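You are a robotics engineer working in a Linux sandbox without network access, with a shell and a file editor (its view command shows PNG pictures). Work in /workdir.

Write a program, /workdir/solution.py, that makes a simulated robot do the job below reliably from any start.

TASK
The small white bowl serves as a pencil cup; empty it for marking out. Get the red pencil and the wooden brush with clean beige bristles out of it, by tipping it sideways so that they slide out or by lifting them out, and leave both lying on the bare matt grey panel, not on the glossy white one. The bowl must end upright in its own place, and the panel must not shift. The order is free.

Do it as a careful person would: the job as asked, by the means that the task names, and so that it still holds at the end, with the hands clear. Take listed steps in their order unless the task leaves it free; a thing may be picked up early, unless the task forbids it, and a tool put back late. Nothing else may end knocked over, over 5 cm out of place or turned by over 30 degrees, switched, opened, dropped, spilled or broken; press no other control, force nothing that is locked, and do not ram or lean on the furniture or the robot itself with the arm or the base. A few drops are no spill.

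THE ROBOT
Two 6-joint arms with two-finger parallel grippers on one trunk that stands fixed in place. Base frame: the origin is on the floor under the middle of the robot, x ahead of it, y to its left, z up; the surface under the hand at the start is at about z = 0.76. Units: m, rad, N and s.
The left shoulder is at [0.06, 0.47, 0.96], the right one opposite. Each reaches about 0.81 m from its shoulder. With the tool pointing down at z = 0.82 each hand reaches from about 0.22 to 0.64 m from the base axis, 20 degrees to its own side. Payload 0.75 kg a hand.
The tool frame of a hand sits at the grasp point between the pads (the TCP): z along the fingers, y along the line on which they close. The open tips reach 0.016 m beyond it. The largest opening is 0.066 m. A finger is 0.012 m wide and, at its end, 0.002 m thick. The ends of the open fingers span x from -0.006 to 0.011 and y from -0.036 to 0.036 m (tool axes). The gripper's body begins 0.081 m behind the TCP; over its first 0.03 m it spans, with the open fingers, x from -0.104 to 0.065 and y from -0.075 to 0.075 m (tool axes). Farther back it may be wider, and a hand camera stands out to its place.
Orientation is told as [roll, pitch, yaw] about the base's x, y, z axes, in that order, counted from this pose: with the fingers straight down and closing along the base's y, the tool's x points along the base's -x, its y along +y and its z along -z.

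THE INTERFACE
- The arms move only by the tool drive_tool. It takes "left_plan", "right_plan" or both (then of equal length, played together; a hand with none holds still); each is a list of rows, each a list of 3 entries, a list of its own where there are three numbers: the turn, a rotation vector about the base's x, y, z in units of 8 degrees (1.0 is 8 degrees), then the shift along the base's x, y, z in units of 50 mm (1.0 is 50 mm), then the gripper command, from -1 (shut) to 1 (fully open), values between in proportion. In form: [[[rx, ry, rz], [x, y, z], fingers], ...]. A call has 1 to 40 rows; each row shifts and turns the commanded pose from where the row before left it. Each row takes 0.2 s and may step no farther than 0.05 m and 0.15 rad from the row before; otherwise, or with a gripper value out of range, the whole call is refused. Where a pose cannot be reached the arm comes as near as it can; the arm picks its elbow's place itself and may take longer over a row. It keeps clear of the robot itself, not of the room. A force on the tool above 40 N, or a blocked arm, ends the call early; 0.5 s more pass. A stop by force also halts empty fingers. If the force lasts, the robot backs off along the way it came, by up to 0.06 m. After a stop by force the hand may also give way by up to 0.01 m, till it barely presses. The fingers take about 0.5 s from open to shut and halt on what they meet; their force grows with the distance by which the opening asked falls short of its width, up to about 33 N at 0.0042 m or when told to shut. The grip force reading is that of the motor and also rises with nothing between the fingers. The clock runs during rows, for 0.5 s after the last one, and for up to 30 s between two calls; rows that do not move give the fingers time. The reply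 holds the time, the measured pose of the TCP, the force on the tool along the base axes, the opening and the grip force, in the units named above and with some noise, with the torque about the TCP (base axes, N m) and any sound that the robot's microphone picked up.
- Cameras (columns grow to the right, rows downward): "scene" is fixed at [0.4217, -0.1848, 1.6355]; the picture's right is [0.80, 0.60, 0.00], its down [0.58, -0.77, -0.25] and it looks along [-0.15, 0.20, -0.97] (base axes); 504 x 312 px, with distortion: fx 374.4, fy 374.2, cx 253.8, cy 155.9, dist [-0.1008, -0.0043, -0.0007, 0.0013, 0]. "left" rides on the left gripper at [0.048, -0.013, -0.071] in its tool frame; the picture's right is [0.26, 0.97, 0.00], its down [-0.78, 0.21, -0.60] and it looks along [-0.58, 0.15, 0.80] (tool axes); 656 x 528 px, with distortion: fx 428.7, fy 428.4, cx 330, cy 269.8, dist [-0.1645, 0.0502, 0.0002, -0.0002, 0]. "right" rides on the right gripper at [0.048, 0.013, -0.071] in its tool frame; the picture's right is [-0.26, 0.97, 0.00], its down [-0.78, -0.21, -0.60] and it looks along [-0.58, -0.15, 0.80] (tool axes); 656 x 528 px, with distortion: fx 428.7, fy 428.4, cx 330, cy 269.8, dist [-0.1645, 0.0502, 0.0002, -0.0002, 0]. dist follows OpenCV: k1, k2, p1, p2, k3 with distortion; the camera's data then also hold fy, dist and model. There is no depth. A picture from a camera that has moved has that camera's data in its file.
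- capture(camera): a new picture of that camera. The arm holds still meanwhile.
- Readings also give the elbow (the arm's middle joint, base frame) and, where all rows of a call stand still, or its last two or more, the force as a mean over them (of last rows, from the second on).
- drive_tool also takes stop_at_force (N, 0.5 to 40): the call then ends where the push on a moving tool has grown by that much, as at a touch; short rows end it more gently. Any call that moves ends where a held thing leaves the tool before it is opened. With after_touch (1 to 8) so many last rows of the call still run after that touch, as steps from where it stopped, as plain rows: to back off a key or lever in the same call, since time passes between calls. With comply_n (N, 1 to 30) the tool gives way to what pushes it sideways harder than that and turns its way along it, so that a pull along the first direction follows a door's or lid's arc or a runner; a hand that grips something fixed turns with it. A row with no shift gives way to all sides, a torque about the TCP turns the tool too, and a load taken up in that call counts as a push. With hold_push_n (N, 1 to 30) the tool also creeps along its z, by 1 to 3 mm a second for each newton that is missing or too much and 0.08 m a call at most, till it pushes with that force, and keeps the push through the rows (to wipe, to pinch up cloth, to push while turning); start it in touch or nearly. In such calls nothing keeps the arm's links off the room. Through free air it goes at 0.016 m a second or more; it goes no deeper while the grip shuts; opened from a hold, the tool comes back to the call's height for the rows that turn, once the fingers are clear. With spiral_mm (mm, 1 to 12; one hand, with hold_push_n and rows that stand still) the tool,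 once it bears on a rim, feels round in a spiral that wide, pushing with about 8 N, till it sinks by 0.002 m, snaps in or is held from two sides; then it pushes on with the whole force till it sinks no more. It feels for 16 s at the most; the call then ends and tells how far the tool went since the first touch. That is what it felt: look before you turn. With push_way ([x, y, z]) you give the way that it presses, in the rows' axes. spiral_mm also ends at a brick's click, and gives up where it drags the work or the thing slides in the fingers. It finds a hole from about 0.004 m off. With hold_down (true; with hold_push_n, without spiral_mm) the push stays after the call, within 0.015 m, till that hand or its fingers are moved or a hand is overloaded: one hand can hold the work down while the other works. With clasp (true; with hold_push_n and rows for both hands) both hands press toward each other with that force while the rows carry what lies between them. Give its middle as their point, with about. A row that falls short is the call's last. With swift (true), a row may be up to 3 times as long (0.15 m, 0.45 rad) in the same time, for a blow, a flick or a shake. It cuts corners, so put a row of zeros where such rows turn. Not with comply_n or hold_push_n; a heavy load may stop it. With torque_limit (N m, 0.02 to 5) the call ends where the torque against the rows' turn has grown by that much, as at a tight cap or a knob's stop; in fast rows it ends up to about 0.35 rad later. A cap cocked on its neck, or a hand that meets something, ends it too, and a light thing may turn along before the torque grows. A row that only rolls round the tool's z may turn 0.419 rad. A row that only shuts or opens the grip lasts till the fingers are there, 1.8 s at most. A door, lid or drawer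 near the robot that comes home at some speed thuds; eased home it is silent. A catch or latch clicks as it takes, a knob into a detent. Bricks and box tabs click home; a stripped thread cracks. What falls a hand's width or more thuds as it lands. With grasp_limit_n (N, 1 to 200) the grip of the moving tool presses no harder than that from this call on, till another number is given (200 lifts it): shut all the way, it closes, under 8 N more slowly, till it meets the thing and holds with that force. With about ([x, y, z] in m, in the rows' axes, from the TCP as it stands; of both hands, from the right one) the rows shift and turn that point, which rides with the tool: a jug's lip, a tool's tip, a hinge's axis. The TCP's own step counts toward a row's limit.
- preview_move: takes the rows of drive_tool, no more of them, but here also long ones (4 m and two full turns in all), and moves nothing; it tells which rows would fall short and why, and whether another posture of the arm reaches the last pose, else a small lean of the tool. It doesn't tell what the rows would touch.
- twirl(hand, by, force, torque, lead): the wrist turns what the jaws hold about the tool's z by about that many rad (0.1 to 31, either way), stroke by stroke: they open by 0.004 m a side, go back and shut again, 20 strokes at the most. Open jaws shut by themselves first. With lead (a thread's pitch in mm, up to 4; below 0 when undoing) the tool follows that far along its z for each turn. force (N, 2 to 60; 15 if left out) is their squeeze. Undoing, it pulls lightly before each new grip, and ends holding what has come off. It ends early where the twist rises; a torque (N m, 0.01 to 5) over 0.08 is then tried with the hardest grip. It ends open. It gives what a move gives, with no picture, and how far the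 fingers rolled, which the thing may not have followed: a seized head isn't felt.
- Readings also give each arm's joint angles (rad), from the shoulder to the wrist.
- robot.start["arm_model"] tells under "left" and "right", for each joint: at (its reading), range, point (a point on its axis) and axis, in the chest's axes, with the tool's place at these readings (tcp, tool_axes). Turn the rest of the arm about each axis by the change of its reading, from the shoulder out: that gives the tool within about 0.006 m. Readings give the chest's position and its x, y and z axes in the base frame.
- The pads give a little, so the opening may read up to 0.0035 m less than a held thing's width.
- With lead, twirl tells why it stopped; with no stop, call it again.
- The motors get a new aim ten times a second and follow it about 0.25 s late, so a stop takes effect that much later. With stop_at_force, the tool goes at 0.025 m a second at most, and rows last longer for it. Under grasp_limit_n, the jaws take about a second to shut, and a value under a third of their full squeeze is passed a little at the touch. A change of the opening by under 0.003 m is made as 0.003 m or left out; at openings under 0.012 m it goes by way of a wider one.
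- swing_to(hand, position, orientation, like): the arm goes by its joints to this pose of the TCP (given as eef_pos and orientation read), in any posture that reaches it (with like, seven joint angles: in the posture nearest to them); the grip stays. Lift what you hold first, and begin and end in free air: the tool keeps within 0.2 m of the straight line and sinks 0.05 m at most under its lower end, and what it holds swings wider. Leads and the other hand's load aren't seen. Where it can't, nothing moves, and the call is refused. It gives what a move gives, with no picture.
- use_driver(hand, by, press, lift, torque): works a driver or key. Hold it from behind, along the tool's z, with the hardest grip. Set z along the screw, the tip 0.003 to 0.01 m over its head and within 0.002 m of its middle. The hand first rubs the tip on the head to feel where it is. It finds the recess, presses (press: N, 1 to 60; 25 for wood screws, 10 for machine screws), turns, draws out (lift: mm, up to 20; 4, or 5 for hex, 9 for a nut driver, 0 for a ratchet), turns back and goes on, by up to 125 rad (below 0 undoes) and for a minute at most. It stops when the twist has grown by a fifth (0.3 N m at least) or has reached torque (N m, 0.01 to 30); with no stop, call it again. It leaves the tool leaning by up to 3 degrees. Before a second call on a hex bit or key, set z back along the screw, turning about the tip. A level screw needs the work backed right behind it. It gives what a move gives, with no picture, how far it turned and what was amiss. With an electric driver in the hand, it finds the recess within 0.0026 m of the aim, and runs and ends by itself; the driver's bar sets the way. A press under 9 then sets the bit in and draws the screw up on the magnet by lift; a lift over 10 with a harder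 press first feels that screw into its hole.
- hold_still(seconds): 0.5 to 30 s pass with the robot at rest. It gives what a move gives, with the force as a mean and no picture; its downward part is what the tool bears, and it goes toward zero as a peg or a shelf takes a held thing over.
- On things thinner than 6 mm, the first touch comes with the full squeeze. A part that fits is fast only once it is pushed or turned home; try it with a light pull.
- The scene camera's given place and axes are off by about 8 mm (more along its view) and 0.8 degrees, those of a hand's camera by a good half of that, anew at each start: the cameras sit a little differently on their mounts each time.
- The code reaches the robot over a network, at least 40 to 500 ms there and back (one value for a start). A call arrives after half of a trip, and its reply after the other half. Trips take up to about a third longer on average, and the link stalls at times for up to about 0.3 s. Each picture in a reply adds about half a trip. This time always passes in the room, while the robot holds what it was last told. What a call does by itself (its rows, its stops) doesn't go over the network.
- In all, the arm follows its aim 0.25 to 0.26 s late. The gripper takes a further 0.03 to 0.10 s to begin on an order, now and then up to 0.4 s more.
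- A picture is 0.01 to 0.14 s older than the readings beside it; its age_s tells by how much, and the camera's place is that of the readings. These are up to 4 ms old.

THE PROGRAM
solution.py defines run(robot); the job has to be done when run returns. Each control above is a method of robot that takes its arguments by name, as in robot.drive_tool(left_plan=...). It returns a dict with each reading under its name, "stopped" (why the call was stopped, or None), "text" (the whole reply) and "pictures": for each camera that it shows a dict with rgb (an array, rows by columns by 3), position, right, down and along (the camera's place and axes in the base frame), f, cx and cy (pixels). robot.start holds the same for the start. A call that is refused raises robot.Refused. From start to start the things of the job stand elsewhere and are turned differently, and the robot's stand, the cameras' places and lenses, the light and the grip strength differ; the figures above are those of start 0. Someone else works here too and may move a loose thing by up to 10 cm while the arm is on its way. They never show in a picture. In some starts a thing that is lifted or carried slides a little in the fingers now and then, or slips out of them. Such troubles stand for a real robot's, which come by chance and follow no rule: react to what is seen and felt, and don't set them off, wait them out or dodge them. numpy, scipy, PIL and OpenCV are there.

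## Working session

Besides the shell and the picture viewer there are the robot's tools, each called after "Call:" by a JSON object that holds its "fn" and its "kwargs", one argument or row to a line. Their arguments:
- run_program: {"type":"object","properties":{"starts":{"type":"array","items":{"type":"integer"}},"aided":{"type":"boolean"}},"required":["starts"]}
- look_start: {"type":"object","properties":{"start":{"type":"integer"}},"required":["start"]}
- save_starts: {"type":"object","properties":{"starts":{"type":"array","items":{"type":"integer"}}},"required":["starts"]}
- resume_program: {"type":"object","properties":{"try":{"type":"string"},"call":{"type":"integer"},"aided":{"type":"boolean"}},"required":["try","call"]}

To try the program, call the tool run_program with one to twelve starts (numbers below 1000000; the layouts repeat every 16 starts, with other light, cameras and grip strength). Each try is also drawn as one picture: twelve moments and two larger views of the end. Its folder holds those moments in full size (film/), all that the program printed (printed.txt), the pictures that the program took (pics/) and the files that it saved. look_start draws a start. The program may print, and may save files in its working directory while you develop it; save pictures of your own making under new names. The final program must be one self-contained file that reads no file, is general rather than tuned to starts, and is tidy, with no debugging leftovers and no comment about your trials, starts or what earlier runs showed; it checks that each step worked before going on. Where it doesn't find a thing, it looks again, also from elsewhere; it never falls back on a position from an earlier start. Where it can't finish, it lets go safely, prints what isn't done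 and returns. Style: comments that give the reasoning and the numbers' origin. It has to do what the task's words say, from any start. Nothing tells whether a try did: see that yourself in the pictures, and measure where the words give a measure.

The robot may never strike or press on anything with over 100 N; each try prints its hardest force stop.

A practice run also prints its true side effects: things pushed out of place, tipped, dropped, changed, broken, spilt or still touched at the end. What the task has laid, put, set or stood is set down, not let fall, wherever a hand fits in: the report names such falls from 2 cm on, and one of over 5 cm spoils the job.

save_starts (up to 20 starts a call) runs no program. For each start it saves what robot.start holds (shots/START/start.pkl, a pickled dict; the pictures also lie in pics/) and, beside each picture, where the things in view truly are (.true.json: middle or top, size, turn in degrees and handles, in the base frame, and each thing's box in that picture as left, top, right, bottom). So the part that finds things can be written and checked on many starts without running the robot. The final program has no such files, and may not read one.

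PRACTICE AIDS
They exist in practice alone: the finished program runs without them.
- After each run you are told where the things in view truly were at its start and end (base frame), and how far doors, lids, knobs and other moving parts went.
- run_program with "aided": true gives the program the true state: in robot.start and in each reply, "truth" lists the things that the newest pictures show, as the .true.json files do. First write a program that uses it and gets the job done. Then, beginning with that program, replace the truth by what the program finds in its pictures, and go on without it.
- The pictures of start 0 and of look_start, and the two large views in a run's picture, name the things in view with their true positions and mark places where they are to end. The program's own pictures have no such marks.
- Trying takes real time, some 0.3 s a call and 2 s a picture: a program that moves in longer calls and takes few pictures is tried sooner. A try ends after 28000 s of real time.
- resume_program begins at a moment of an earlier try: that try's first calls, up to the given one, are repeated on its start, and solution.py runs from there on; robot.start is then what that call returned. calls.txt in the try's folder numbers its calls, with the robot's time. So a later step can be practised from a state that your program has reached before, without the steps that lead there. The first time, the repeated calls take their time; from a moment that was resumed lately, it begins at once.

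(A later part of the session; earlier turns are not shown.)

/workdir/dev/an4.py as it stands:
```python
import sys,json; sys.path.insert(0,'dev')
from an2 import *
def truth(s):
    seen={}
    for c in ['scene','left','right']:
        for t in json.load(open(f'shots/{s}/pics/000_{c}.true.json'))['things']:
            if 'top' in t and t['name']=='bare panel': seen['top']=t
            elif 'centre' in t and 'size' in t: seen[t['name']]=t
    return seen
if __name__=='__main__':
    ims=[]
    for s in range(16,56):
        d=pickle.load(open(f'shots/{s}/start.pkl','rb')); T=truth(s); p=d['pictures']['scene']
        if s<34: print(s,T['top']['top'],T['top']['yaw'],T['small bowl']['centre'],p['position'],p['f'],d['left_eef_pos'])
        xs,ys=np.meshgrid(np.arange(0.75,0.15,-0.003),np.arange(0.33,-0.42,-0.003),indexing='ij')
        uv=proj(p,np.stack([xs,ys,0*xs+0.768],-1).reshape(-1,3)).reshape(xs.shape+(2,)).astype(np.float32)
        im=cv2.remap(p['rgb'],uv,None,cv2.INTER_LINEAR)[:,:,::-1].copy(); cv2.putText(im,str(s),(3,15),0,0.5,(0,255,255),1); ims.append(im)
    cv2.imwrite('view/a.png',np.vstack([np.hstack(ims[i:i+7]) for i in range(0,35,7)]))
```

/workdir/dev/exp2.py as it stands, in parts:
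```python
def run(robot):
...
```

View /workdir/view/a.png

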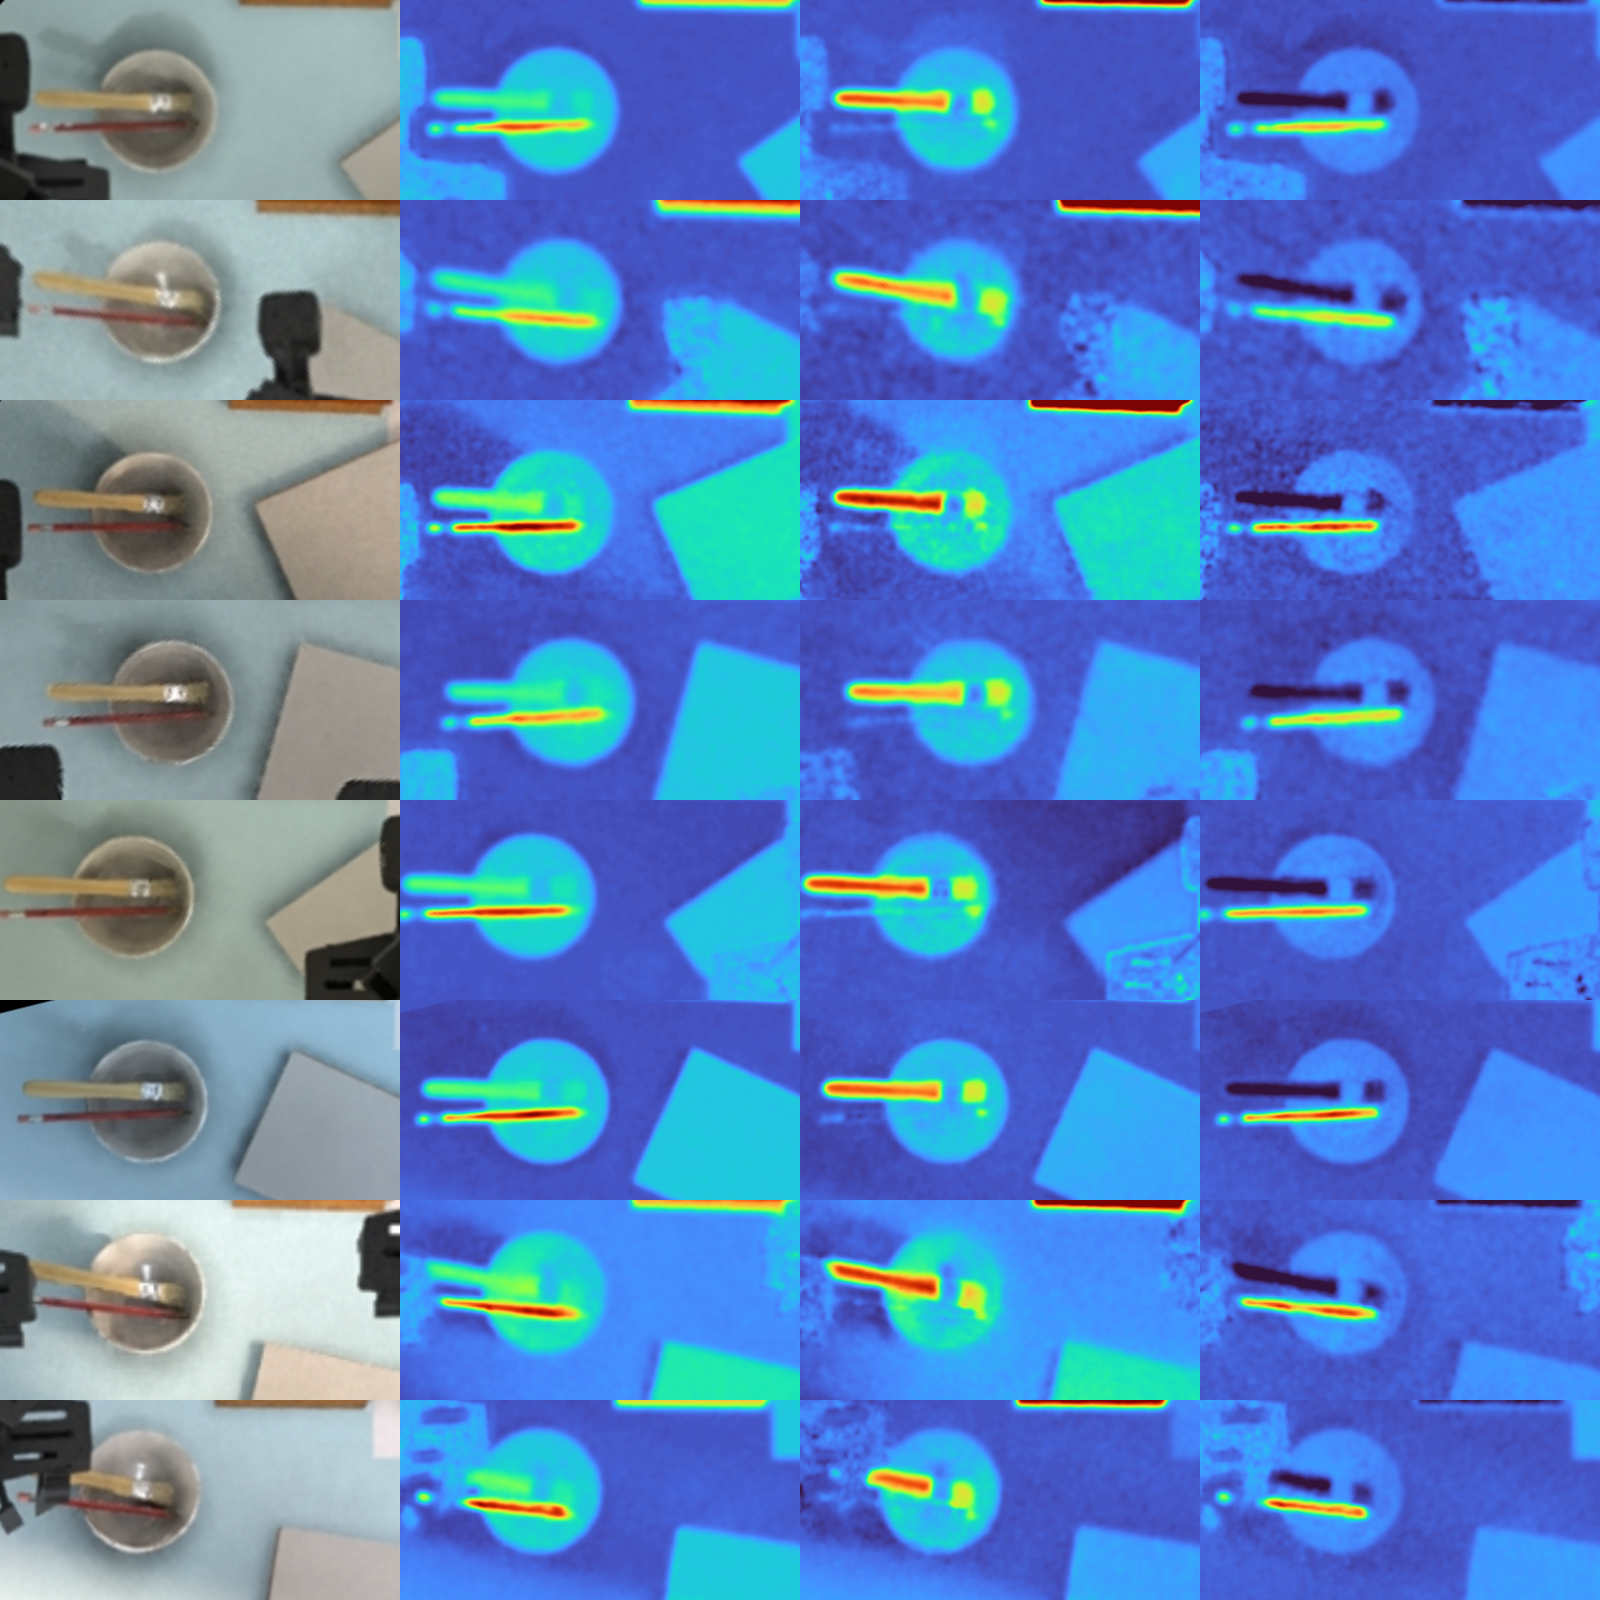

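```bash
mkdir -p /workdir/src; cd /workdir; cat > src/a_head.py <<'EOF'
"""Lift the red pencil and the clean brush out of the bowl and lay them on the grey panel.

The scene camera says roughly where things are. A hand then measures them with its own camera,
because only that camera is fixed to the fingers. One thing at a time is taken, carried and set
down, and the bench is surveyed anew after each move, so a slip or a thing that somebody has
shifted merely leads to another round. Units are m, rad and s, in the base frame.
"""
from dataclasses import dataclass, replace
from itertools import product

import cv2
import numpy as np
from scipy import ndimage
from scipy.optimize import least_squares
from scipy.spatial import cKDTree
from scipy.spatial.transform import Rotation

UP = np.array([0.0, 0.0, 1.0])
FINGERS_DOWN = np.diag([-1.0, 1.0, -1.0])  # tool axes at orientation [0, 0, 0]

# The bench and the things' own sizes; where they stand is always taken from pictures.
TABLE_Z = 0.760
PANEL_Z = TABLE_Z + 0.008
PANEL_HALF = np.array([0.073, 0.093])
RIM_Z = TABLE_Z + 0.051
BOWL_RADIUS = 0.059
BOWL_WALL = ((0.0, 0.028, 0.046, 0.055, 0.0575), (0.004, 0.004, 0.018, 0.035, 0.049))  # radius, height

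# The gripper, from the robot's description.
FULL_OPENING = 0.066
TIP_REACH = 0.016  # the tips end this far beyond the TCP
TIP_HALF_WIDTH = 0.006


class Setback(Exception):
    """A step did not work out; the job goes on from a fresh look at the bench."""


def unit(v):
    return v / np.linalg.norm(v, axis=-1, keepdims=True)


def wrap(angle, period=2 * np.pi):
    return (angle + period / 2) % period - period / 2


def turn(vector):
    """Rotation matrix of a rotation vector."""
    return cv2.Rodrigues(np.asarray(vector, float))[0]


def turn_vector(matrix):
    return Rotation.from_matrix(matrix).as_rotvec()


def heading(yaw, rise=0.0):
    return np.array([np.cos(yaw) * np.cos(rise), np.sin(yaw) * np.cos(rise), np.sin(rise)])


def axes_along(x):
    """Axes with the given x, a level y and z pointing downward."""
    y = unit(np.cross(x, UP))
    return np.stack([x, y, np.cross(x, y)], axis=-1)


def ramp(value, low, high):
    """0 at low, 1 at high, and in proportion between."""
    return np.clip((value - low) / (high - low), 0.0, 1.0)


@dataclass(frozen=True)
class Kind:
    """The pencil or the brush. Places along it count from its middle toward its blunt end."""
    name: str
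    length: float
    thickness: float
    widths: tuple  # places along it, and its widths there
    paint: tuple   # where its long one-coloured part begins and ends

    def width(self, place):
        return np.interp(place, *self.widths)


PENCIL = Kind("pencil", 0.172, 0.0075, ((-0.086, -0.070), (0.002, 0.008)), (-0.072, 0.066))
BRUSH = Kind("brush", 0.165, 0.008, ((-0.040, -0.025, 0.0, 0.060), (0.017, 0.012, 0.013, 0.019)), (-0.036, 0.0825))
KINDS = (PENCIL, BRUSH)


@dataclass(frozen=True)
class Stick:
    """Where the pencil or the brush is; axis points to its blunt end."""
    kind: Kind
    middle: np.ndarray
    axis: np.ndarray

    def at(self, place):
        return self.middle + np.multiply.outer(place, self.axis)

    def line(self, count=25):
        return self.at(np.linspace(-0.5, 0.5, count) * self.kind.length)

    def outline(self):
        """Points along its two side edges."""
        places = np.linspace(-0.5, 0.5, 80) * self.kind.length
        side = np.outer(self.kind.width(places) / 2, axes_along(self.axis)[:, 1])
        return np.vstack([self.at(places) + side, self.at(places) - side])


@dataclass(frozen=True)
class Panel:
    """The grey panel's top face; yaw is the direction of its short side."""
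    middle: np.ndarray
    yaw: float

    def local(self, points):
        return ((points - self.middle) @ turn(self.yaw * UP))[..., :2]

    def world(self, local):
        return self.middle + local @ turn(self.yaw * UP)[:, :2].T

    def margin(self, points):
        """How far inside the edge the points are, seen from above."""
        return (PANEL_HALF - np.abs(self.local(points))).min(axis=-1)


EOF
cat > src/b_see.py <<'EOF'
# ---------------------------------------------------------------------------- seeing

class Picture:
    """A picture, the camera's pose, and its colours as log ratios against the blue mat's."""

    def __init__(self, data):
        self.lens = np.array([[data["f"], 0, data["cx"]], [0, data["fy"], data["cy"]], [0, 0, 1.0]])
        self.distortion = np.asarray(data["dist"], float)
        self.place = np.array(data["position"], float)
        self.axes = Rotation.from_matrix(np.array([data["right"], data["down"], data["along"]]).T).as_matrix()
        self.tcp = None  # set for a hand's camera

        # The offset of 6 grey levels keeps the grain of dark pixels out of the ratios.
        logs = np.log(cv2.GaussianBlur(data["rgb"].astype(np.float32), (0, 0), 0.8) + 6)
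        red, green, blue = np.moveaxis(logs, -1, 0)
        warm, yellow = red - green, green - blue
        # The mat is the least red of the bright things; its colour stands for light and cast.
        bright = green > np.percentile(green, 90) - 0.7
        smooth = cv2.blur(warm, (7, 7))
        mat = bright & (smooth <= np.percentile(smooth[bright], 25))
        self.warm, self.yellow, self.light = (a - np.median(a[mat]) for a in (warm, yellow, green))

        # The robot is black, and its parts always reach in from the picture's border.
        dark = (self.light < -0.65) & (self.warm < 0.3) & (self.yellow < 0.3)
        labels, _ = ndimage.label(ndimage.binary_opening(np.pad(dark, 3, constant_values=True), iterations=2))
        self.hidden = ndimage.binary_fill_holes(labels[3:-3, 3:-3] == labels[2, 2])

    def colour(self, kind):
        """How much each pixel looks like the kind's paint. Sun and shade move warm and yellow
        alike, so differences of the two hold in both. Mat 0, bowl and panel 0.1, paint 0.3 and up."""
        if kind is PENCIL:
            return self.warm - self.yellow
        return (self.yellow - 0.5 * self.warm) * (self.warm < 0.55)  # redder is the orange board

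    def greyness(self):
        """1 on grey and white things, 0 on the mat and on coloured or dark ones."""
        return (ramp(self.warm - 0.5 * self.yellow, 0.035, 0.085) * ramp(self.light, -1.2, -0.9)
                * ramp(np.maximum(self.warm, self.yellow), 0.45, 0.35))

    def project(self, points):
        """Pixels of points; those behind or far beside the camera land outside the picture."""
        local = (points - self.place) @ self.axes
        x, y = np.moveaxis(local[..., :2] / np.maximum(local[..., 2:], 1e-6), -1, 0)
        k1, k2, p1, p2 = self.distortion[:4]
        r2 = np.minimum(x * x + y * y, 1.5)
        gain = 1 + k1 * r2 + k2 * r2 * r2
        bent = np.stack([x * gain + 2 * p1 * x * y + p2 * (r2 + 2 * x * x),
                         y * gain + 2 * p2 * x * y + p1 * (r2 + 2 * y * y)], axis=-1)
        return np.where(r2[..., None] < 1.5, bent * np.diag(self.lens)[:2] + self.lens[:2, 2], -99.0)

    def rays(self, pixels):
        """Unit directions in which the pixels look."""
        flat = cv2.undistortPoints(np.asarray(pixels, float).reshape(-1, 1, 2), self.lens, self.distortion)[:, 0]
        return unit(np.c_[flat, np.ones(len(flat))]) @ self.axes.T

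    def on_plane(self, pixels, point, normal):
        rays = self.rays(pixels)
        slope = np.minimum(rays @ normal, -0.05)  # rays that miss the plane end far away
        return self.place + rays * (((point - self.place) @ normal) / slope)[:, None]

    def sample(self, image, points, unseen=np.nan):
        """The image's values at a grid of points, and `unseen` where they are out of sight."""
        pixels = self.project(points).astype(np.float32)
        masked = np.where(self.hidden, np.nan, image).astype(np.float32)
        values = cv2.remap(masked, pixels, None, cv2.INTER_LINEAR, borderValue=np.nan)
        return np.where(np.isnan(values), np.float32(unseen), values)


CELL = 0.002  # of the maps in which things are sought; about a pixel of the scene camera


def grid(z, near=None, reach=0.0):
    """Level grid of points round a place, or over all of the bench that the hands can reach."""
    (x0, y0), (x1, y1) = ((0.10, -0.65), (0.85, 0.65)) if near is None else (near[:2] - reach, near[:2] + reach)
    x, y = np.meshgrid(np.arange(x0, x1, CELL), np.arange(y0, y1, CELL), indexing="ij")
    return np.stack([x, y, np.full_like(x, z)], axis=-1)


def patch_contrast(grey, inside):
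    """For each cell of a greyness map: how much greyer it is just inside an outline than just outside.
    `inside` holds the distance inside the outline; the bands leave 3 mm for blur and perspective."""
    inner, outer = (inside > 0.003) & (inside < 0.020), (inside < -0.003) & (inside > -0.012)
    return cv2.filter2D(grey, -1, (inner / inner.sum() - outer / outer.sum()).astype(np.float32))


def kernel_points(reach):
    steps = np.arange(-round(reach / CELL), round(reach / CELL) + 1) * CELL
    return np.stack(np.meshgrid(steps, steps, [0.0], indexing="ij"), axis=-1)[:, :, 0]


def find_bowl(picture, near=None):
    """The middle of the bowl's rim, or None. The bowl is the only round grey patch of its size."""
    points = grid(RIM_Z, near, 0.12)
    grey = picture.sample(picture.greyness(), points, 0.5)
    score = patch_contrast(grey, BOWL_RADIUS - np.linalg.norm(kernel_points(0.075), axis=-1))
    best = np.unravel_index(score.argmax(), score.shape)
    return points[best] if score[best] > 0.55 else None


def find_panel(picture, near=None):
    """The grey panel, or None. The white panel lies on white paper, so it has no mat round it,
    and the paper is too large to fit the outline on more than two sides."""
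    points = grid(PANEL_Z, None if near is None else near.middle, 0.17)
    grey = picture.sample(picture.greyness(), points, 0.5)
    yaws = np.arange(0, 180, 3) if near is None else np.degrees(near.yaw) + np.arange(-12, 13, 3)
    found, highest = None, 0.65 if near is None else 0.25  # a near look may see only a part of it
    for yaw in np.radians(yaws):
        score = patch_contrast(grey, Panel(np.zeros(3), yaw).margin(kernel_points(0.135)))
        if near is not None:
            # What the picture leaves open stays as it was.
            score -= 2.0 * np.linalg.norm(points - near.middle, axis=-1).astype(np.float32)
        best = np.unravel_index(score.argmax(), score.shape)
        if score[best] > highest:
            found, highest = Panel(points[best], yaw), score[best]
    return found


def panel_edge_rays(picture, panel, reach):
    """Rays to the top face's edge, sought across the expected outline from the inside outward:
    the first sharp change of colour is the edge, whether the mat or the brown side follows."""
    step = 0.0004
    across = np.arange(-reach, reach, step)
    lines = []
    for axis, sign in product((0, 1), (-1, 1)):
        along = np.arange(0.008 - PANEL_HALF[1 - axis], PANEL_HALF[1 - axis] - 0.008, 0.001)
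        pair = np.meshgrid(sign * (PANEL_HALF[axis] + across), along[:len(along) // 4 * 4])
        lines.append(panel.world(np.stack(pair[::1 - 2 * axis], axis=-1)))
    points = np.concatenate(lines)
    # Four neighbouring lines are averaged against the grain; chroma changes less than light does.
    change = 0.0
    for image, weight in ((picture.warm, 1.0), (picture.yellow, 0.6), (picture.light, 0.25)):
        values = picture.sample(image, points).reshape(-1, 4, len(across)).mean(axis=1)
        change = change + (weight * ndimage.gaussian_filter1d(values, 1.5, axis=1, order=1)) ** 2
    change = np.sqrt(change)
    points = points.reshape(-1, 4, len(across), 3).mean(axis=1)
    rays = []
    for profile, line in zip(change, points):
        if np.isnan(profile).any() or profile.max() < 0.01:
            continue
        peak = np.argmax(profile > max(0.01, 0.35 * profile.max()))
        while peak + 1 < len(profile) and profile[peak + 1] > profile[peak]:
            peak += 1
        rays.append(line[peak] - picture.place)
    return unit(np.reshape(rays, (-1, 3)))


@dataclass(frozen=True)
class Sighting:
    """A long patch of paint in a picture: its centre line's two ends, laid on an assumed plane."""
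    picture: Picture
    ends: np.ndarray
    whole: tuple  # for each end: is it the paint's own end, and not cut off by a finger or the border
    width: float

    def reversed(self):
        return replace(self, ends=self.ends[::-1], whole=self.whole[::-1])

    @property
    def length(self):
        return np.linalg.norm(self.ends[1] - self.ends[0])

    @property
    def axis(self):
        return unit(self.ends[1] - self.ends[0])


def sightings(picture, kind, point, normal):
    """All patches with the kind's colour and about its width, measured on the given plane."""
    colour = np.where(picture.hidden, 0, picture.colour(kind))
    cut = ndimage.binary_dilation(picture.hidden, iterations=4, border_value=1)
    labels, _ = ndimage.label(colour > 0.17, np.ones((3, 3)))
    found = []
    for label, box in enumerate(ndimage.find_objects(labels), 1):
        patch = labels[box] == label
        if patch.sum() < 30:
            continue
        # The outline lies where the colour has fallen to half; this also sheds reflections.
        parts, _ = ndimage.label(patch & (colour[box] > 0.5 * np.percentile(colour[box][patch], 85)), np.ones((3, 3)))
        rows, columns = np.nonzero(parts == np.bincount(parts[parts > 0]).argmax())
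        rows, columns = rows + box[0].start, columns + box[1].start
        if len(rows) >= 30:
            points = picture.on_plane(np.c_[columns, rows], point, normal)
            found.append(centre_line(picture, points, cut[rows, columns], normal))
    widest = max(kind.widths[1])
    return [s for s in found if s and 0.3 * widest < s.width < 1.3 * widest + 0.004]


def centre_line(picture, points, cut, normal):
    """Fits a line through the middles of a patch's slices, leaving out those that are cut off."""
    origin = points.mean(axis=0)
    axis = np.linalg.svd(points - origin, full_matrices=False)[2][0]
    side = np.cross(normal, axis)
    along, across = (points - origin) @ axis, (points - origin) @ side
    if not 0.03 < np.ptp(along) < 0.25:
        return None
    slices = ((along - along.min()) / np.ptp(along) * 15.999).astype(int)
    clear = [i for i in range(16) if (slices == i).any() and not cut[slices == i].any()]
    inner = [slices == i for i in clear if 0 < i < 15]
    if len(inner) < 5:
        return None
    bounds = np.array([np.percentile(across[s], (1, 99)) for s in inner])
    places, middles = np.array([along[s].mean() for s in inner]), bounds.mean(axis=1)
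    line = np.polyfit(places, middles, 1)
    errors = np.abs(np.polyval(line, places) - middles)
    line = np.polyfit(places, middles, 1, w=1 / (errors + 2 * np.median(errors) + 1e-5))
    limits = np.array([along.min(), along.max()])
    ends = origin + np.outer(limits, axis) + np.outer(np.polyval(line, limits), side)
    return Sighting(picture, ends, (0 in clear, 15 in clear), np.median(np.ptp(bounds, axis=1)))


def end_mark(sighting, kind):
    """How clearly a second patch of the colour follows beyond a metal ferrule at the sighting's end:
    the pencil's eraser, or beige bristles. Slats and the brush that is white with glue have none."""
    beyond = np.arange(0.003, 0.045 if kind is BRUSH else 0.025, 0.001)
    points = sighting.ends[1] + np.outer(beyond, sighting.axis)
    colour = sighting.picture.sample(sighting.picture.colour(kind), points[None], 0.0)[0]
    return np.minimum(colour - 0.05, colour - np.minimum.accumulate(colour)).max()


def find_stick(picture, kind, bowl):
    """A first estimate of the pencil or the brush anywhere in a picture, or None."""
    full = kind.paint[1] - kind.paint[0]
    found = []
    for z in (RIM_Z, PANEL_Z):
        for sighting in sightings(picture, kind, z * UP, UP):
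            from_bowl = np.linalg.norm((np.linspace(*sighting.ends, 9) - bowl)[:, :2], axis=1)
            in_bowl = from_bowl.min() < BOWL_RADIUS - 0.01
            if in_bowl != (z == RIM_Z) or not all(sighting.whole) or not 0.7 < sighting.length / full < 1.25:
                continue
            sighting = max(sighting, sighting.reversed(), key=lambda s: end_mark(s, kind))
            if kind is BRUSH and end_mark(sighting, kind) < 0.06:
                continue
            axis = sighting.axis if kind is PENCIL else -sighting.axis
            stick = Stick(kind, sighting.ends.mean(axis=0) - np.mean(kind.paint) * axis, axis)
            if in_bowl:
                # With one end in the bowl it leans on the rim: 35 mm of rise over 95 mm of run.
                inside = np.linalg.norm((stick.line(2) - bowl)[:, :2], axis=1) < BOWL_RADIUS
                stick = replace(stick, axis=unit(axis + 0.37 * (int(inside[0]) - int(inside[1])) * UP))
            found.append((abs(sighting.length / full - 1) - in_bowl, stick))
    return min(found, key=lambda pair: pair[0])[1] if found else None


def sight_stick(picture, guess):
    """The sighting that goes with an estimate, ordered toward the blunt end, or None."""
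    kind, frame = guess.kind, axes_along(guess.axis)
    found = []
    for sighting in sightings(picture, kind, guess.middle, -frame[:, 2]):
        sighting = sighting if sighting.axis @ guess.axis > 0 else sighting.reversed()
        along, across, _ = (sighting.ends.mean(axis=0) - guess.at(np.mean(kind.paint))) @ frame
        # The scene camera and the arm's readings together are off by up to 35 mm.
        if abs(across) < 0.04 and abs(along) < 0.06 and sighting.axis @ guess.axis > 0.9:
            found.append(sighting)
    return max(found, key=lambda s: s.length, default=None)


EOF
cat > dev/t_scene.py <<'EOF'
import sys,json,pickle,time,glob; sys.path.insert(0,'dev')
exec(open('src/a_head.py').read()+open('src/b_see.py').read())
from an4 import truth
np.set_printoptions(precision=0,suppress=True,linewidth=200)
for s in range(56):
    d=pickle.load(open(f'shots/{s}/start.pkl','rb')); T=truth(s); t0=time.time()
    p=Picture(d['pictures']['scene']); b=find_bowl(p); pa=find_panel(p)
    o=f'{s:2d} bowl '+(str((b[:2]-T['small bowl']['centre'][:2])*1e3) if b is not None else 'None')
    o+=' panel '+(f"{(pa.middle-T['top']['top'])[:2]*1e3} {np.degrees(wrap(pa.yaw-np.radians(T['top']['yaw']),np.pi)):.0f}" if pa else 'None')
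    for k,n in ((PENCIL,'pencil'),(BRUSH,'paint brush')):
        st=find_stick(p,k,b if b is not None else np.array(T['small bowl']['centre']))
        o+=f' {k.name} '+(f"{(st.middle-T[n]['centre'])[:2]*1e3} {st.axis*100}" if st else 'None')
    print(o,f'{time.time()-t0:.1f}s')
EOF
python3 dev/t_scene.py
```

```text
 0 bowl None panel None pencil None brush None 0.9s
 1 bowl [ -2. -16.] panel None pencil None brush None 1.0s
 2 bowl None panel None pencil None brush None 0.9s
 3 bowl None panel None pencil None brush None 0.9s
 4 bowl None panel None pencil None brush None 0.9s
 5 bowl None panel None pencil None brush None 0.9s
 6 bowl [ 6. -4.] panel [4. 2.] 2 pencil [  6. -10.] [-11. -93. -35.] brush None 0.9s
 7 bowl None panel None pencil None brush None 1.0s
 8 bowl [10. -4.] panel [12. -1.] 3 pencil [10. -7.] [-4. 94. 35.] brush [10. -3.] [ 3. 94. 35.] 0.9s
 9 bowl [-2.  6.] panel [ 1. 12.] 4 pencil [-2.  4.] [-2. 94. 35.] brush [-3.  6.] [ 5. 94. 35.] 1.1s
10 bowl None panel None pencil None brush None 0.9s
11 bowl None panel None pencil None brush None 0.9s
12 bowl [ -2. -12.] panel None pencil [ -3. -12.] [ 2. 94. 35.] brush [ -2. -11.] [10. 93. 35.] 0.9s
13 bowl None panel None pencil None brush None 0.9s
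14 bowl None panel None pencil None brush None 1.0s
15 bowl None panel None pencil None brush None 0.9s
16 bowl [14. -6.] panel None pencil [14. -7.] [ 4. 94. 35.] brush [15. -2.] [ 9. 93. 35.] 0.9s
17 bowl [ -4. -14.] panel None pencil [ -4. -13.] [-4. 94. 35.] brush [ -5. -11.] [ 4. 94. 35.] 0.9s
18 bowl [10. -4.] panel None pencil [10. -7.] [-0. 94. 35.] brush [ 9. -5.] [ 7. 94. 35.] 0.9s
19 bowl None panel None pencil None brush None 0.9s
20 bowl None panel None pencil None brush None 0.9s
21 bowl None panel None pencil None brush None 0.8s
22 bowl None panel None pencil None brush None 0.8s
23 bowl None panel None pencil None brush None 0.9s
24 bowl None panel None pencil None brush None 0.9s
25 bowl None panel None pencil None brush None 0.9s
26 bowl [-10.   0.] panel None pencil [-11.   1.] [-1. 94. 35.] brush [-11.  -0.] [ 6. 94. 35.] 0.9s
27 bowl None panel None pencil None brush None 0.8s
28 bowl None panel None pencil None brush None 0.8s
29 bowl None panel None pencil None brush None 0.9s
30 bowl None panel None pencil None brush None 0.9s
31 bowl None panel None pencil None brush None 0.9s
32 bowl None panel None pencil None brush None 0.9s
33 bowl [ 2. -2.] panel [ 5. -3.] 1 pencil [ 3. -3.] [-6. 94. 35.] brush [2. 0.] [ 1. 94. 35.] 0.9s
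34 bowl None panel None pencil None brush None 0.8s
35 bowl None panel None pencil None brush None 0.8s
36 bowl None panel None pencil None brush None 0.9s
37 bowl [-8. -6.] panel None pencil [-8. -6.] [-2. 94. 35.] brush [-8. -3.] [ 3. 94. 35.] 0.9s
38 bowl None panel None pencil None brush None 0.9s
39 bowl None panel None pencil None brush None 0.9s
40 bowl None panel [-252.  169.] 30 pencil None brush None 0.9s
41 bowl [14. -8.] panel [13. -6.] 4 pencil [14. -8.] [10. 93. 35.] brush [15. -4.] [17. 92. 35.] 1.0s
42 bowl None panel None pencil None brush None 0.9s
43 bowl [-350.  136.] panel None pencil None brush None 0.9s
44 bowl None panel None pencil None brush None 0.9s
45 bowl None panel None pencil None brush None 0.9s
46 bowl None panel None pencil None brush None 0.9s
47 bowl None panel None pencil None brush None 0.9s
48 bowl None panel None pencil None brush None 0.9s
49 bowl None panel None pencil None brush None 0.9s
50 bowl None panel None pencil None brush None 0.9s
51 bowl None panel None pencil None brush None 0.9s
52 bowl None panel None pencil None brush None 0.9s
53 bowl None panel None pencil None brush None 0.9s
54 bowl [2. 6.] panel None pencil [-0.  7.] [ 0. 94. 35.] brush [-1.  7.] [ 7. 94. 35.] 1.0s
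55 bowl None panel None pencil None brush None 0.9s
```

```bash
cd /workdir; python3 - <<'EOF'
s=open('src/b_see.py').read()
s=s.replace('''        labels, _ = ndimage.label(ndimage.binary_opening(np.pad(dark, 3, constant_values=True), iterations=2))
        self.hidden = ndimage.binary_fill_holes(labels[3:-3, 3:-3] == labels[2, 2])
''','''        labels, _ = ndimage.label(np.pad(ndimage.binary_opening(dark, border_value=1), 1, constant_values=True))
        self.hidden = labels[1:-1, 1:-1] == labels[0, 0]
''')
open('src/b_see.py','w').write(s)
EOF
python3 dev/t_scene.py
```

```text
 0 bowl [22.  8.] panel [20.  7.] 3 pencil [21. 10.] [ 1. 94. 35.] brush [22. 14.] [ 7. 93. 35.] 0.9s
 1 bowl [ -2. -16.] panel None pencil None brush None 0.9s
 2 bowl [-2. -2.] panel None pencil [-3. -1.] [-3. 94. 35.] brush [-2.  2.] [ 4. 94. 35.] 0.9s
 3 bowl [ 4. 12.] panel None pencil None brush None 0.9s
 4 bowl [-6. 12.] panel None pencil [-4. 11.] [-1. 94. 35.] brush [-5. 12.] [ 5. 94. 35.] 0.9s
 5 bowl [ -8. -10.] panel [-15.  -4.] 0 pencil [-7. -9.] [12. 93. 35.] brush [-7. -7.] [20. 92. 35.] 0.9s
 6 bowl [ 6. -4.] panel [2. 2.] 2 pencil [  6. -10.] [-11. -93. -35.] brush None 0.9s
 7 bowl [ 2. -6.] panel [ 5. -4.] 2 pencil [ 4. -5.] [14. 93. 35.] brush None 0.9s
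 8 bowl [10. -4.] panel None pencil [10. -7.] [-4. 94. 35.] brush [10. -3.] [ 3. 94. 35.] 0.9s
 9 bowl [-2.  6.] panel [ 1. 12.] 4 pencil [-2.  4.] [-2. 94. 35.] brush [-3.  6.] [ 5. 94. 35.] 0.9s
10 bowl [-20. -18.] panel [-19. -18.] 2 pencil [-19. -21.] [-4. 94. 35.] brush [-20. -20.] [ 4. 94. 35.] 0.9s
11 bowl [14.  0.] panel [12.  4.] 3 pencil None brush None 0.8s
12 bowl [ -2. -12.] panel None pencil [ -3. -12.] [ 2. 94. 35.] brush [ -2. -11.] [10. 93. 35.] 0.8s
13 bowl [-12.   2.] panel [-11.   3.] 3 pencil [-13.   1.] [ 1. 94. 35.] brush [-13.   2.] [ 7. 94. 35.] 0.9s
14 bowl [8. 0.] panel None pencil [ 7. -1.] [-1. 94. 35.] brush [7. 0.] [ 6. 94. 35.] 0.9s
15 bowl [-14.  -2.] panel [-11.   0.] 3 pencil [-14.  -3.] [-6. 94. 35.] brush [-14.   1.] [-0. 94. 35.] 0.9s
16 bowl [14. -6.] panel None pencil [14. -7.] [ 4. 94. 35.] brush [15. -2.] [ 9. 93. 35.] 1.0s
17 bowl [ -4. -14.] panel None pencil [ -4. -13.] [-4. 94. 35.] brush [ -5. -11.] [ 4. 94. 35.] 0.9s
18 bowl [10. -4.] panel None pencil [10. -7.] [-0. 94. 35.] brush [ 9. -5.] [ 7. 94. 35.] 0.9s
19 bowl [  2. -10.] panel None pencil None brush [  2. -10.] [14. 93. 35.] 0.9s
20 bowl [-10.  -6.] panel [-9. -6.] 3 pencil [-10.  -7.] [-2. 94. 35.] brush [-10.  -5.] [ 3. 94. 35.] 0.9s
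21 bowl [12. -8.] panel None pencil None brush None 0.9s
22 bowl [0. 0.] panel [2. 4.] 2 pencil None brush None 0.9s
23 bowl [-2.  0.] panel [-1.  0.] 2 pencil None brush None 0.9s
24 bowl [ -4. -12.] panel None pencil [ -4. -13.] [ 8. 93. 35.] brush [ -4. -11.] [15. 93. 35.] 0.9s
25 bowl [10.  2.] panel [7. 6.] 1 pencil [11. -0.] [10. 93. 35.] brush [11. -0.] [18. 92. 35.] 0.9s
26 bowl [-10.   0.] panel None pencil [-11.   1.] [-1. 94. 35.] brush [-11.  -0.] [ 6. 94. 35.] 1.0s
27 bowl [12. 20.] panel None pencil [13. 20.] [ 0. 94. 35.] brush [13. 22.] [ 7. 94. 35.] 1.0s
28 bowl [-14.  -2.] panel [-13.  -1.] 3 pencil [-13.  -2.] [-6. 94. 35.] brush [-14.  -1.] [ 2. 94. 35.] 0.9s
29 bowl [  0. -20.] panel None pencil [ -1. -21.] [-5. 94. 35.] brush [ -2. -17.] [ 3. 94. 35.] 0.9s
30 bowl [-4. 14.] panel [-4. 18.] 2 pencil [-4. 12.] [ 0. 94. 35.] brush [-4. 14.] [ 7. 94. 35.] 0.9s
31 bowl [  2. -12.] panel None pencil [  2. -13.] [-6. 94. 35.] brush [  2. -10.] [ 0. 94. 35.] 0.9s
32 bowl [10. -2.] panel [ 4. -1.] 3 pencil [10. -3.] [12. 93. 35.] brush [10.  2.] [20. 92. 35.] 0.9s
33 bowl [ 2. -2.] panel [ 5. -3.] 1 pencil [ 3. -3.] [-6. 94. 35.] brush [2. 0.] [ 1. 94. 35.] 0.9s
34 bowl [  2. -20.] panel [ -1. -18.] 1 pencil [  3. -20.] [-2. 94. 35.] brush [  2. -21.] [ 5. 94. 35.] 0.9s
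35 bowl [-12.   6.] panel None pencil [-12.   5.] [ 1. 94. 35.] brush [-12.   6.] [ 8. 93. 35.] 0.9s
36 bowl [-12.   4.] panel [-9.  4.] 3 pencil [-12.   3.] [-0. 94. 35.] brush [-12.   6.] [ 7. 94. 35.] 0.9s
37 bowl [-8. -6.] panel None pencil [-8. -6.] [-2. 94. 35.] brush [-8. -3.] [ 3. 94. 35.] 1.0s
38 bowl [ 0. 14.] panel [ 6. 16.] 2 pencil [ 1. 14.] [10. 93. 35.] brush [-0. 16.] [20. 92. 35.] 1.0s
39 bowl [2. 4.] panel None pencil [ 3. -2.] [ -9. -93. -35.] brush None 0.9s
40 bowl [14. -4.] panel [16. -5.] 3 pencil [13. -5.] [-1. 94. 35.] brush [14. -2.] [ 5. 94. 35.] 0.9s
41 bowl [14. -8.] panel [13. -6.] 4 pencil [14. -8.] [10. 93. 35.] brush [15. -4.] [17. 92. 35.] 0.9s
42 bowl [8. 2.] panel [ 143. -478.] -22 pencil [ 7. -1.] [-7. 93. 35.] brush [ 7. -1.] [-2. 94. 35.] 0.9s
43 bowl [-2. -4.] panel None pencil [-2. -6.] [-5. 94. 35.] brush [-2. -4.] [ 1. 94. 35.] 0.8s
44 bowl [ -2. -10.] panel None pencil [-2. -9.] [-6. 94. 35.] brush [-2. -7.] [ 1. 94. 35.] 0.9s
45 bowl [-12.   8.] panel None pencil None brush [-12.   8.] [22. 91. 35.] 0.9s
46 bowl [-4.  2.] panel [-4.  2.] 2 pencil None brush None 0.8s
47 bowl [ 4. 16.] panel None pencil [ 4. 15.] [-2. 94. 35.] brush [ 4. 18.] [ 4. 94. 35.] 0.9s
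48 bowl [14.  2.] panel [12.  7.] 0 pencil [15.  1.] [13. 93. 35.] brush None 0.9s
49 bowl [0. 4.] panel [-3.  3.] 1 pencil [2. 3.] [-4. 94. 35.] brush [1. 4.] [ 3. 94. 35.] 0.8s
50 bowl [-14. -12.] panel [-17.  -8.] 1 pencil [-12. -14.] [ 6. 94. 35.] brush [-12. -13.] [13. 93. 35.] 0.8s
51 bowl [ 2. -8.] panel [ 5. -7.] 3 pencil [  3. -10.] [10. 93. 35.] brush [ 3. -6.] [19. 92. 35.] 0.9s
52 bowl [-8.  8.] panel None pencil [-7.  7.] [ 8. 93. 35.] brush [-7. 10.] [15. 93. 35.] 0.9s
53 bowl [-4. -6.] panel [-3. -2.] 1 pencil [-5. -9.] [-5. 94. 35.] brush [-6. -7.] [ 3. 94. 35.] 0.8s
54 bowl [2. 6.] panel None pencil [-0.  7.] [ 0. 94. 35.] brush [-1.  7.] [ 7. 94. 35.] 0.9s
55 bowl [ 6. -2.] panel [7. 0.] 2 pencil [ 8. -2.] [13. 93. 35.] brush [8. 1.] [22. 91. 35.] 0.8s
```

```bash
cd /workdir; cat > dev/t_size.py <<'EOF'
import sys,json,pickle,time,glob; sys.path.insert(0,'dev')
exec(open('src/a_head.py').read()+open('src/b_see.py').read())
from an4 import truth
np.set_printoptions(precision=1,suppress=True,linewidth=200)
out=[];P=[];B=[]
for s in range(56):
    d=pickle.load(open(f'shots/{s}/start.pkl','rb')); T=truth(s)
    p=Picture(d['pictures']['scene']); pa=find_panel(p); b=find_bowl(p)
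    for k,o,t in ((PENCIL,P,23),(BRUSH,B,20)):
        st=find_stick(p,k,b)
        if st and st.axis[1]>0:
            n=T['pencil' if k is PENCIL else 'paint brush']
            st=replace(st,axis=heading(np.radians(n['yaw']+180),np.radians(t)))
            si=sight_stick(p,st)
            c=np.array(n['centre'])+np.r_[b[:2]-T['small bowl']['centre'][:2],0]
            if si and all(si.whole): o.append((si.ends-c)@st.axis*1e3)
    if not pa or s==42: continue
    r=panel_edge_rays(p,pa,0.012)
    X=p.place+r*((PANEL_Z-p.place[2])/r[:,2])[:,None]
    def res(x): return (np.abs(Panel(pa.middle+[x[0],x[1],0],pa.yaw+x[2]).local(X))-x[3:]).max(1)*1e3
    f=least_squares(res,np.r_[0,0,0,PANEL_HALF],loss='cauchy',f_scale=0.5,x_scale=0.01)
    out.append(np.r_[f.x[3:]*2e3,np.degrees(wrap(pa.yaw+f.x[2]-np.radians(T['bare panel']['yaw']),np.pi)),np.median(abs(f.fun)),len(r)])
out=np.array(out); print(np.median(out,0),out.std(0),len(out))
print('pencil',np.median(P,0),np.std(P,0),'brush',np.median(B,0),np.std(B,0))
EOF
python3 dev/t_size.py
```

```text
[146. 186.   0.  nan   7.] [54.2 22.   1.9  nan 20.4] 29
pencil [-72.8  61.6] [1.8 1.5] brush [-31.   78.8] [1.3 2.3]
numpy/_core/fromnumeric.py:3860: RuntimeWarning: Mean of empty slice.
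  return _methods._mean(a, axis=axis, dtype=dtype,
numpy/_core/_methods.py:144: RuntimeWarning: invalid value encountered in scalar divide
  ret = ret.dtype.type(ret / rcount)
```

```bash
cd /workdir; python3 - <<'EOF'
s=open('src/b_see.py').read()
s=s.replace('''    step = 0.0004
''','''    step = 0.5 * np.linalg.norm(panel.middle - picture.place) / picture.lens[0, 0]  # half a pixel
''').replace("profile.max() < 0.01","profile.max() < 0.006").replace("max(0.01, 0.35","max(0.006, 0.35")
open('src/b_see.py','w').write(s)
EOF
python3 dev/t_size.py
```

```text
[152.2 192.1  -0.2   0.3 133. ] [ 1.6 13.   0.7  0.1 14.2] 29
pencil [-72.8  61.6] [1.8 1.5] brush [-31.   78.8] [1.3 2.3]
```

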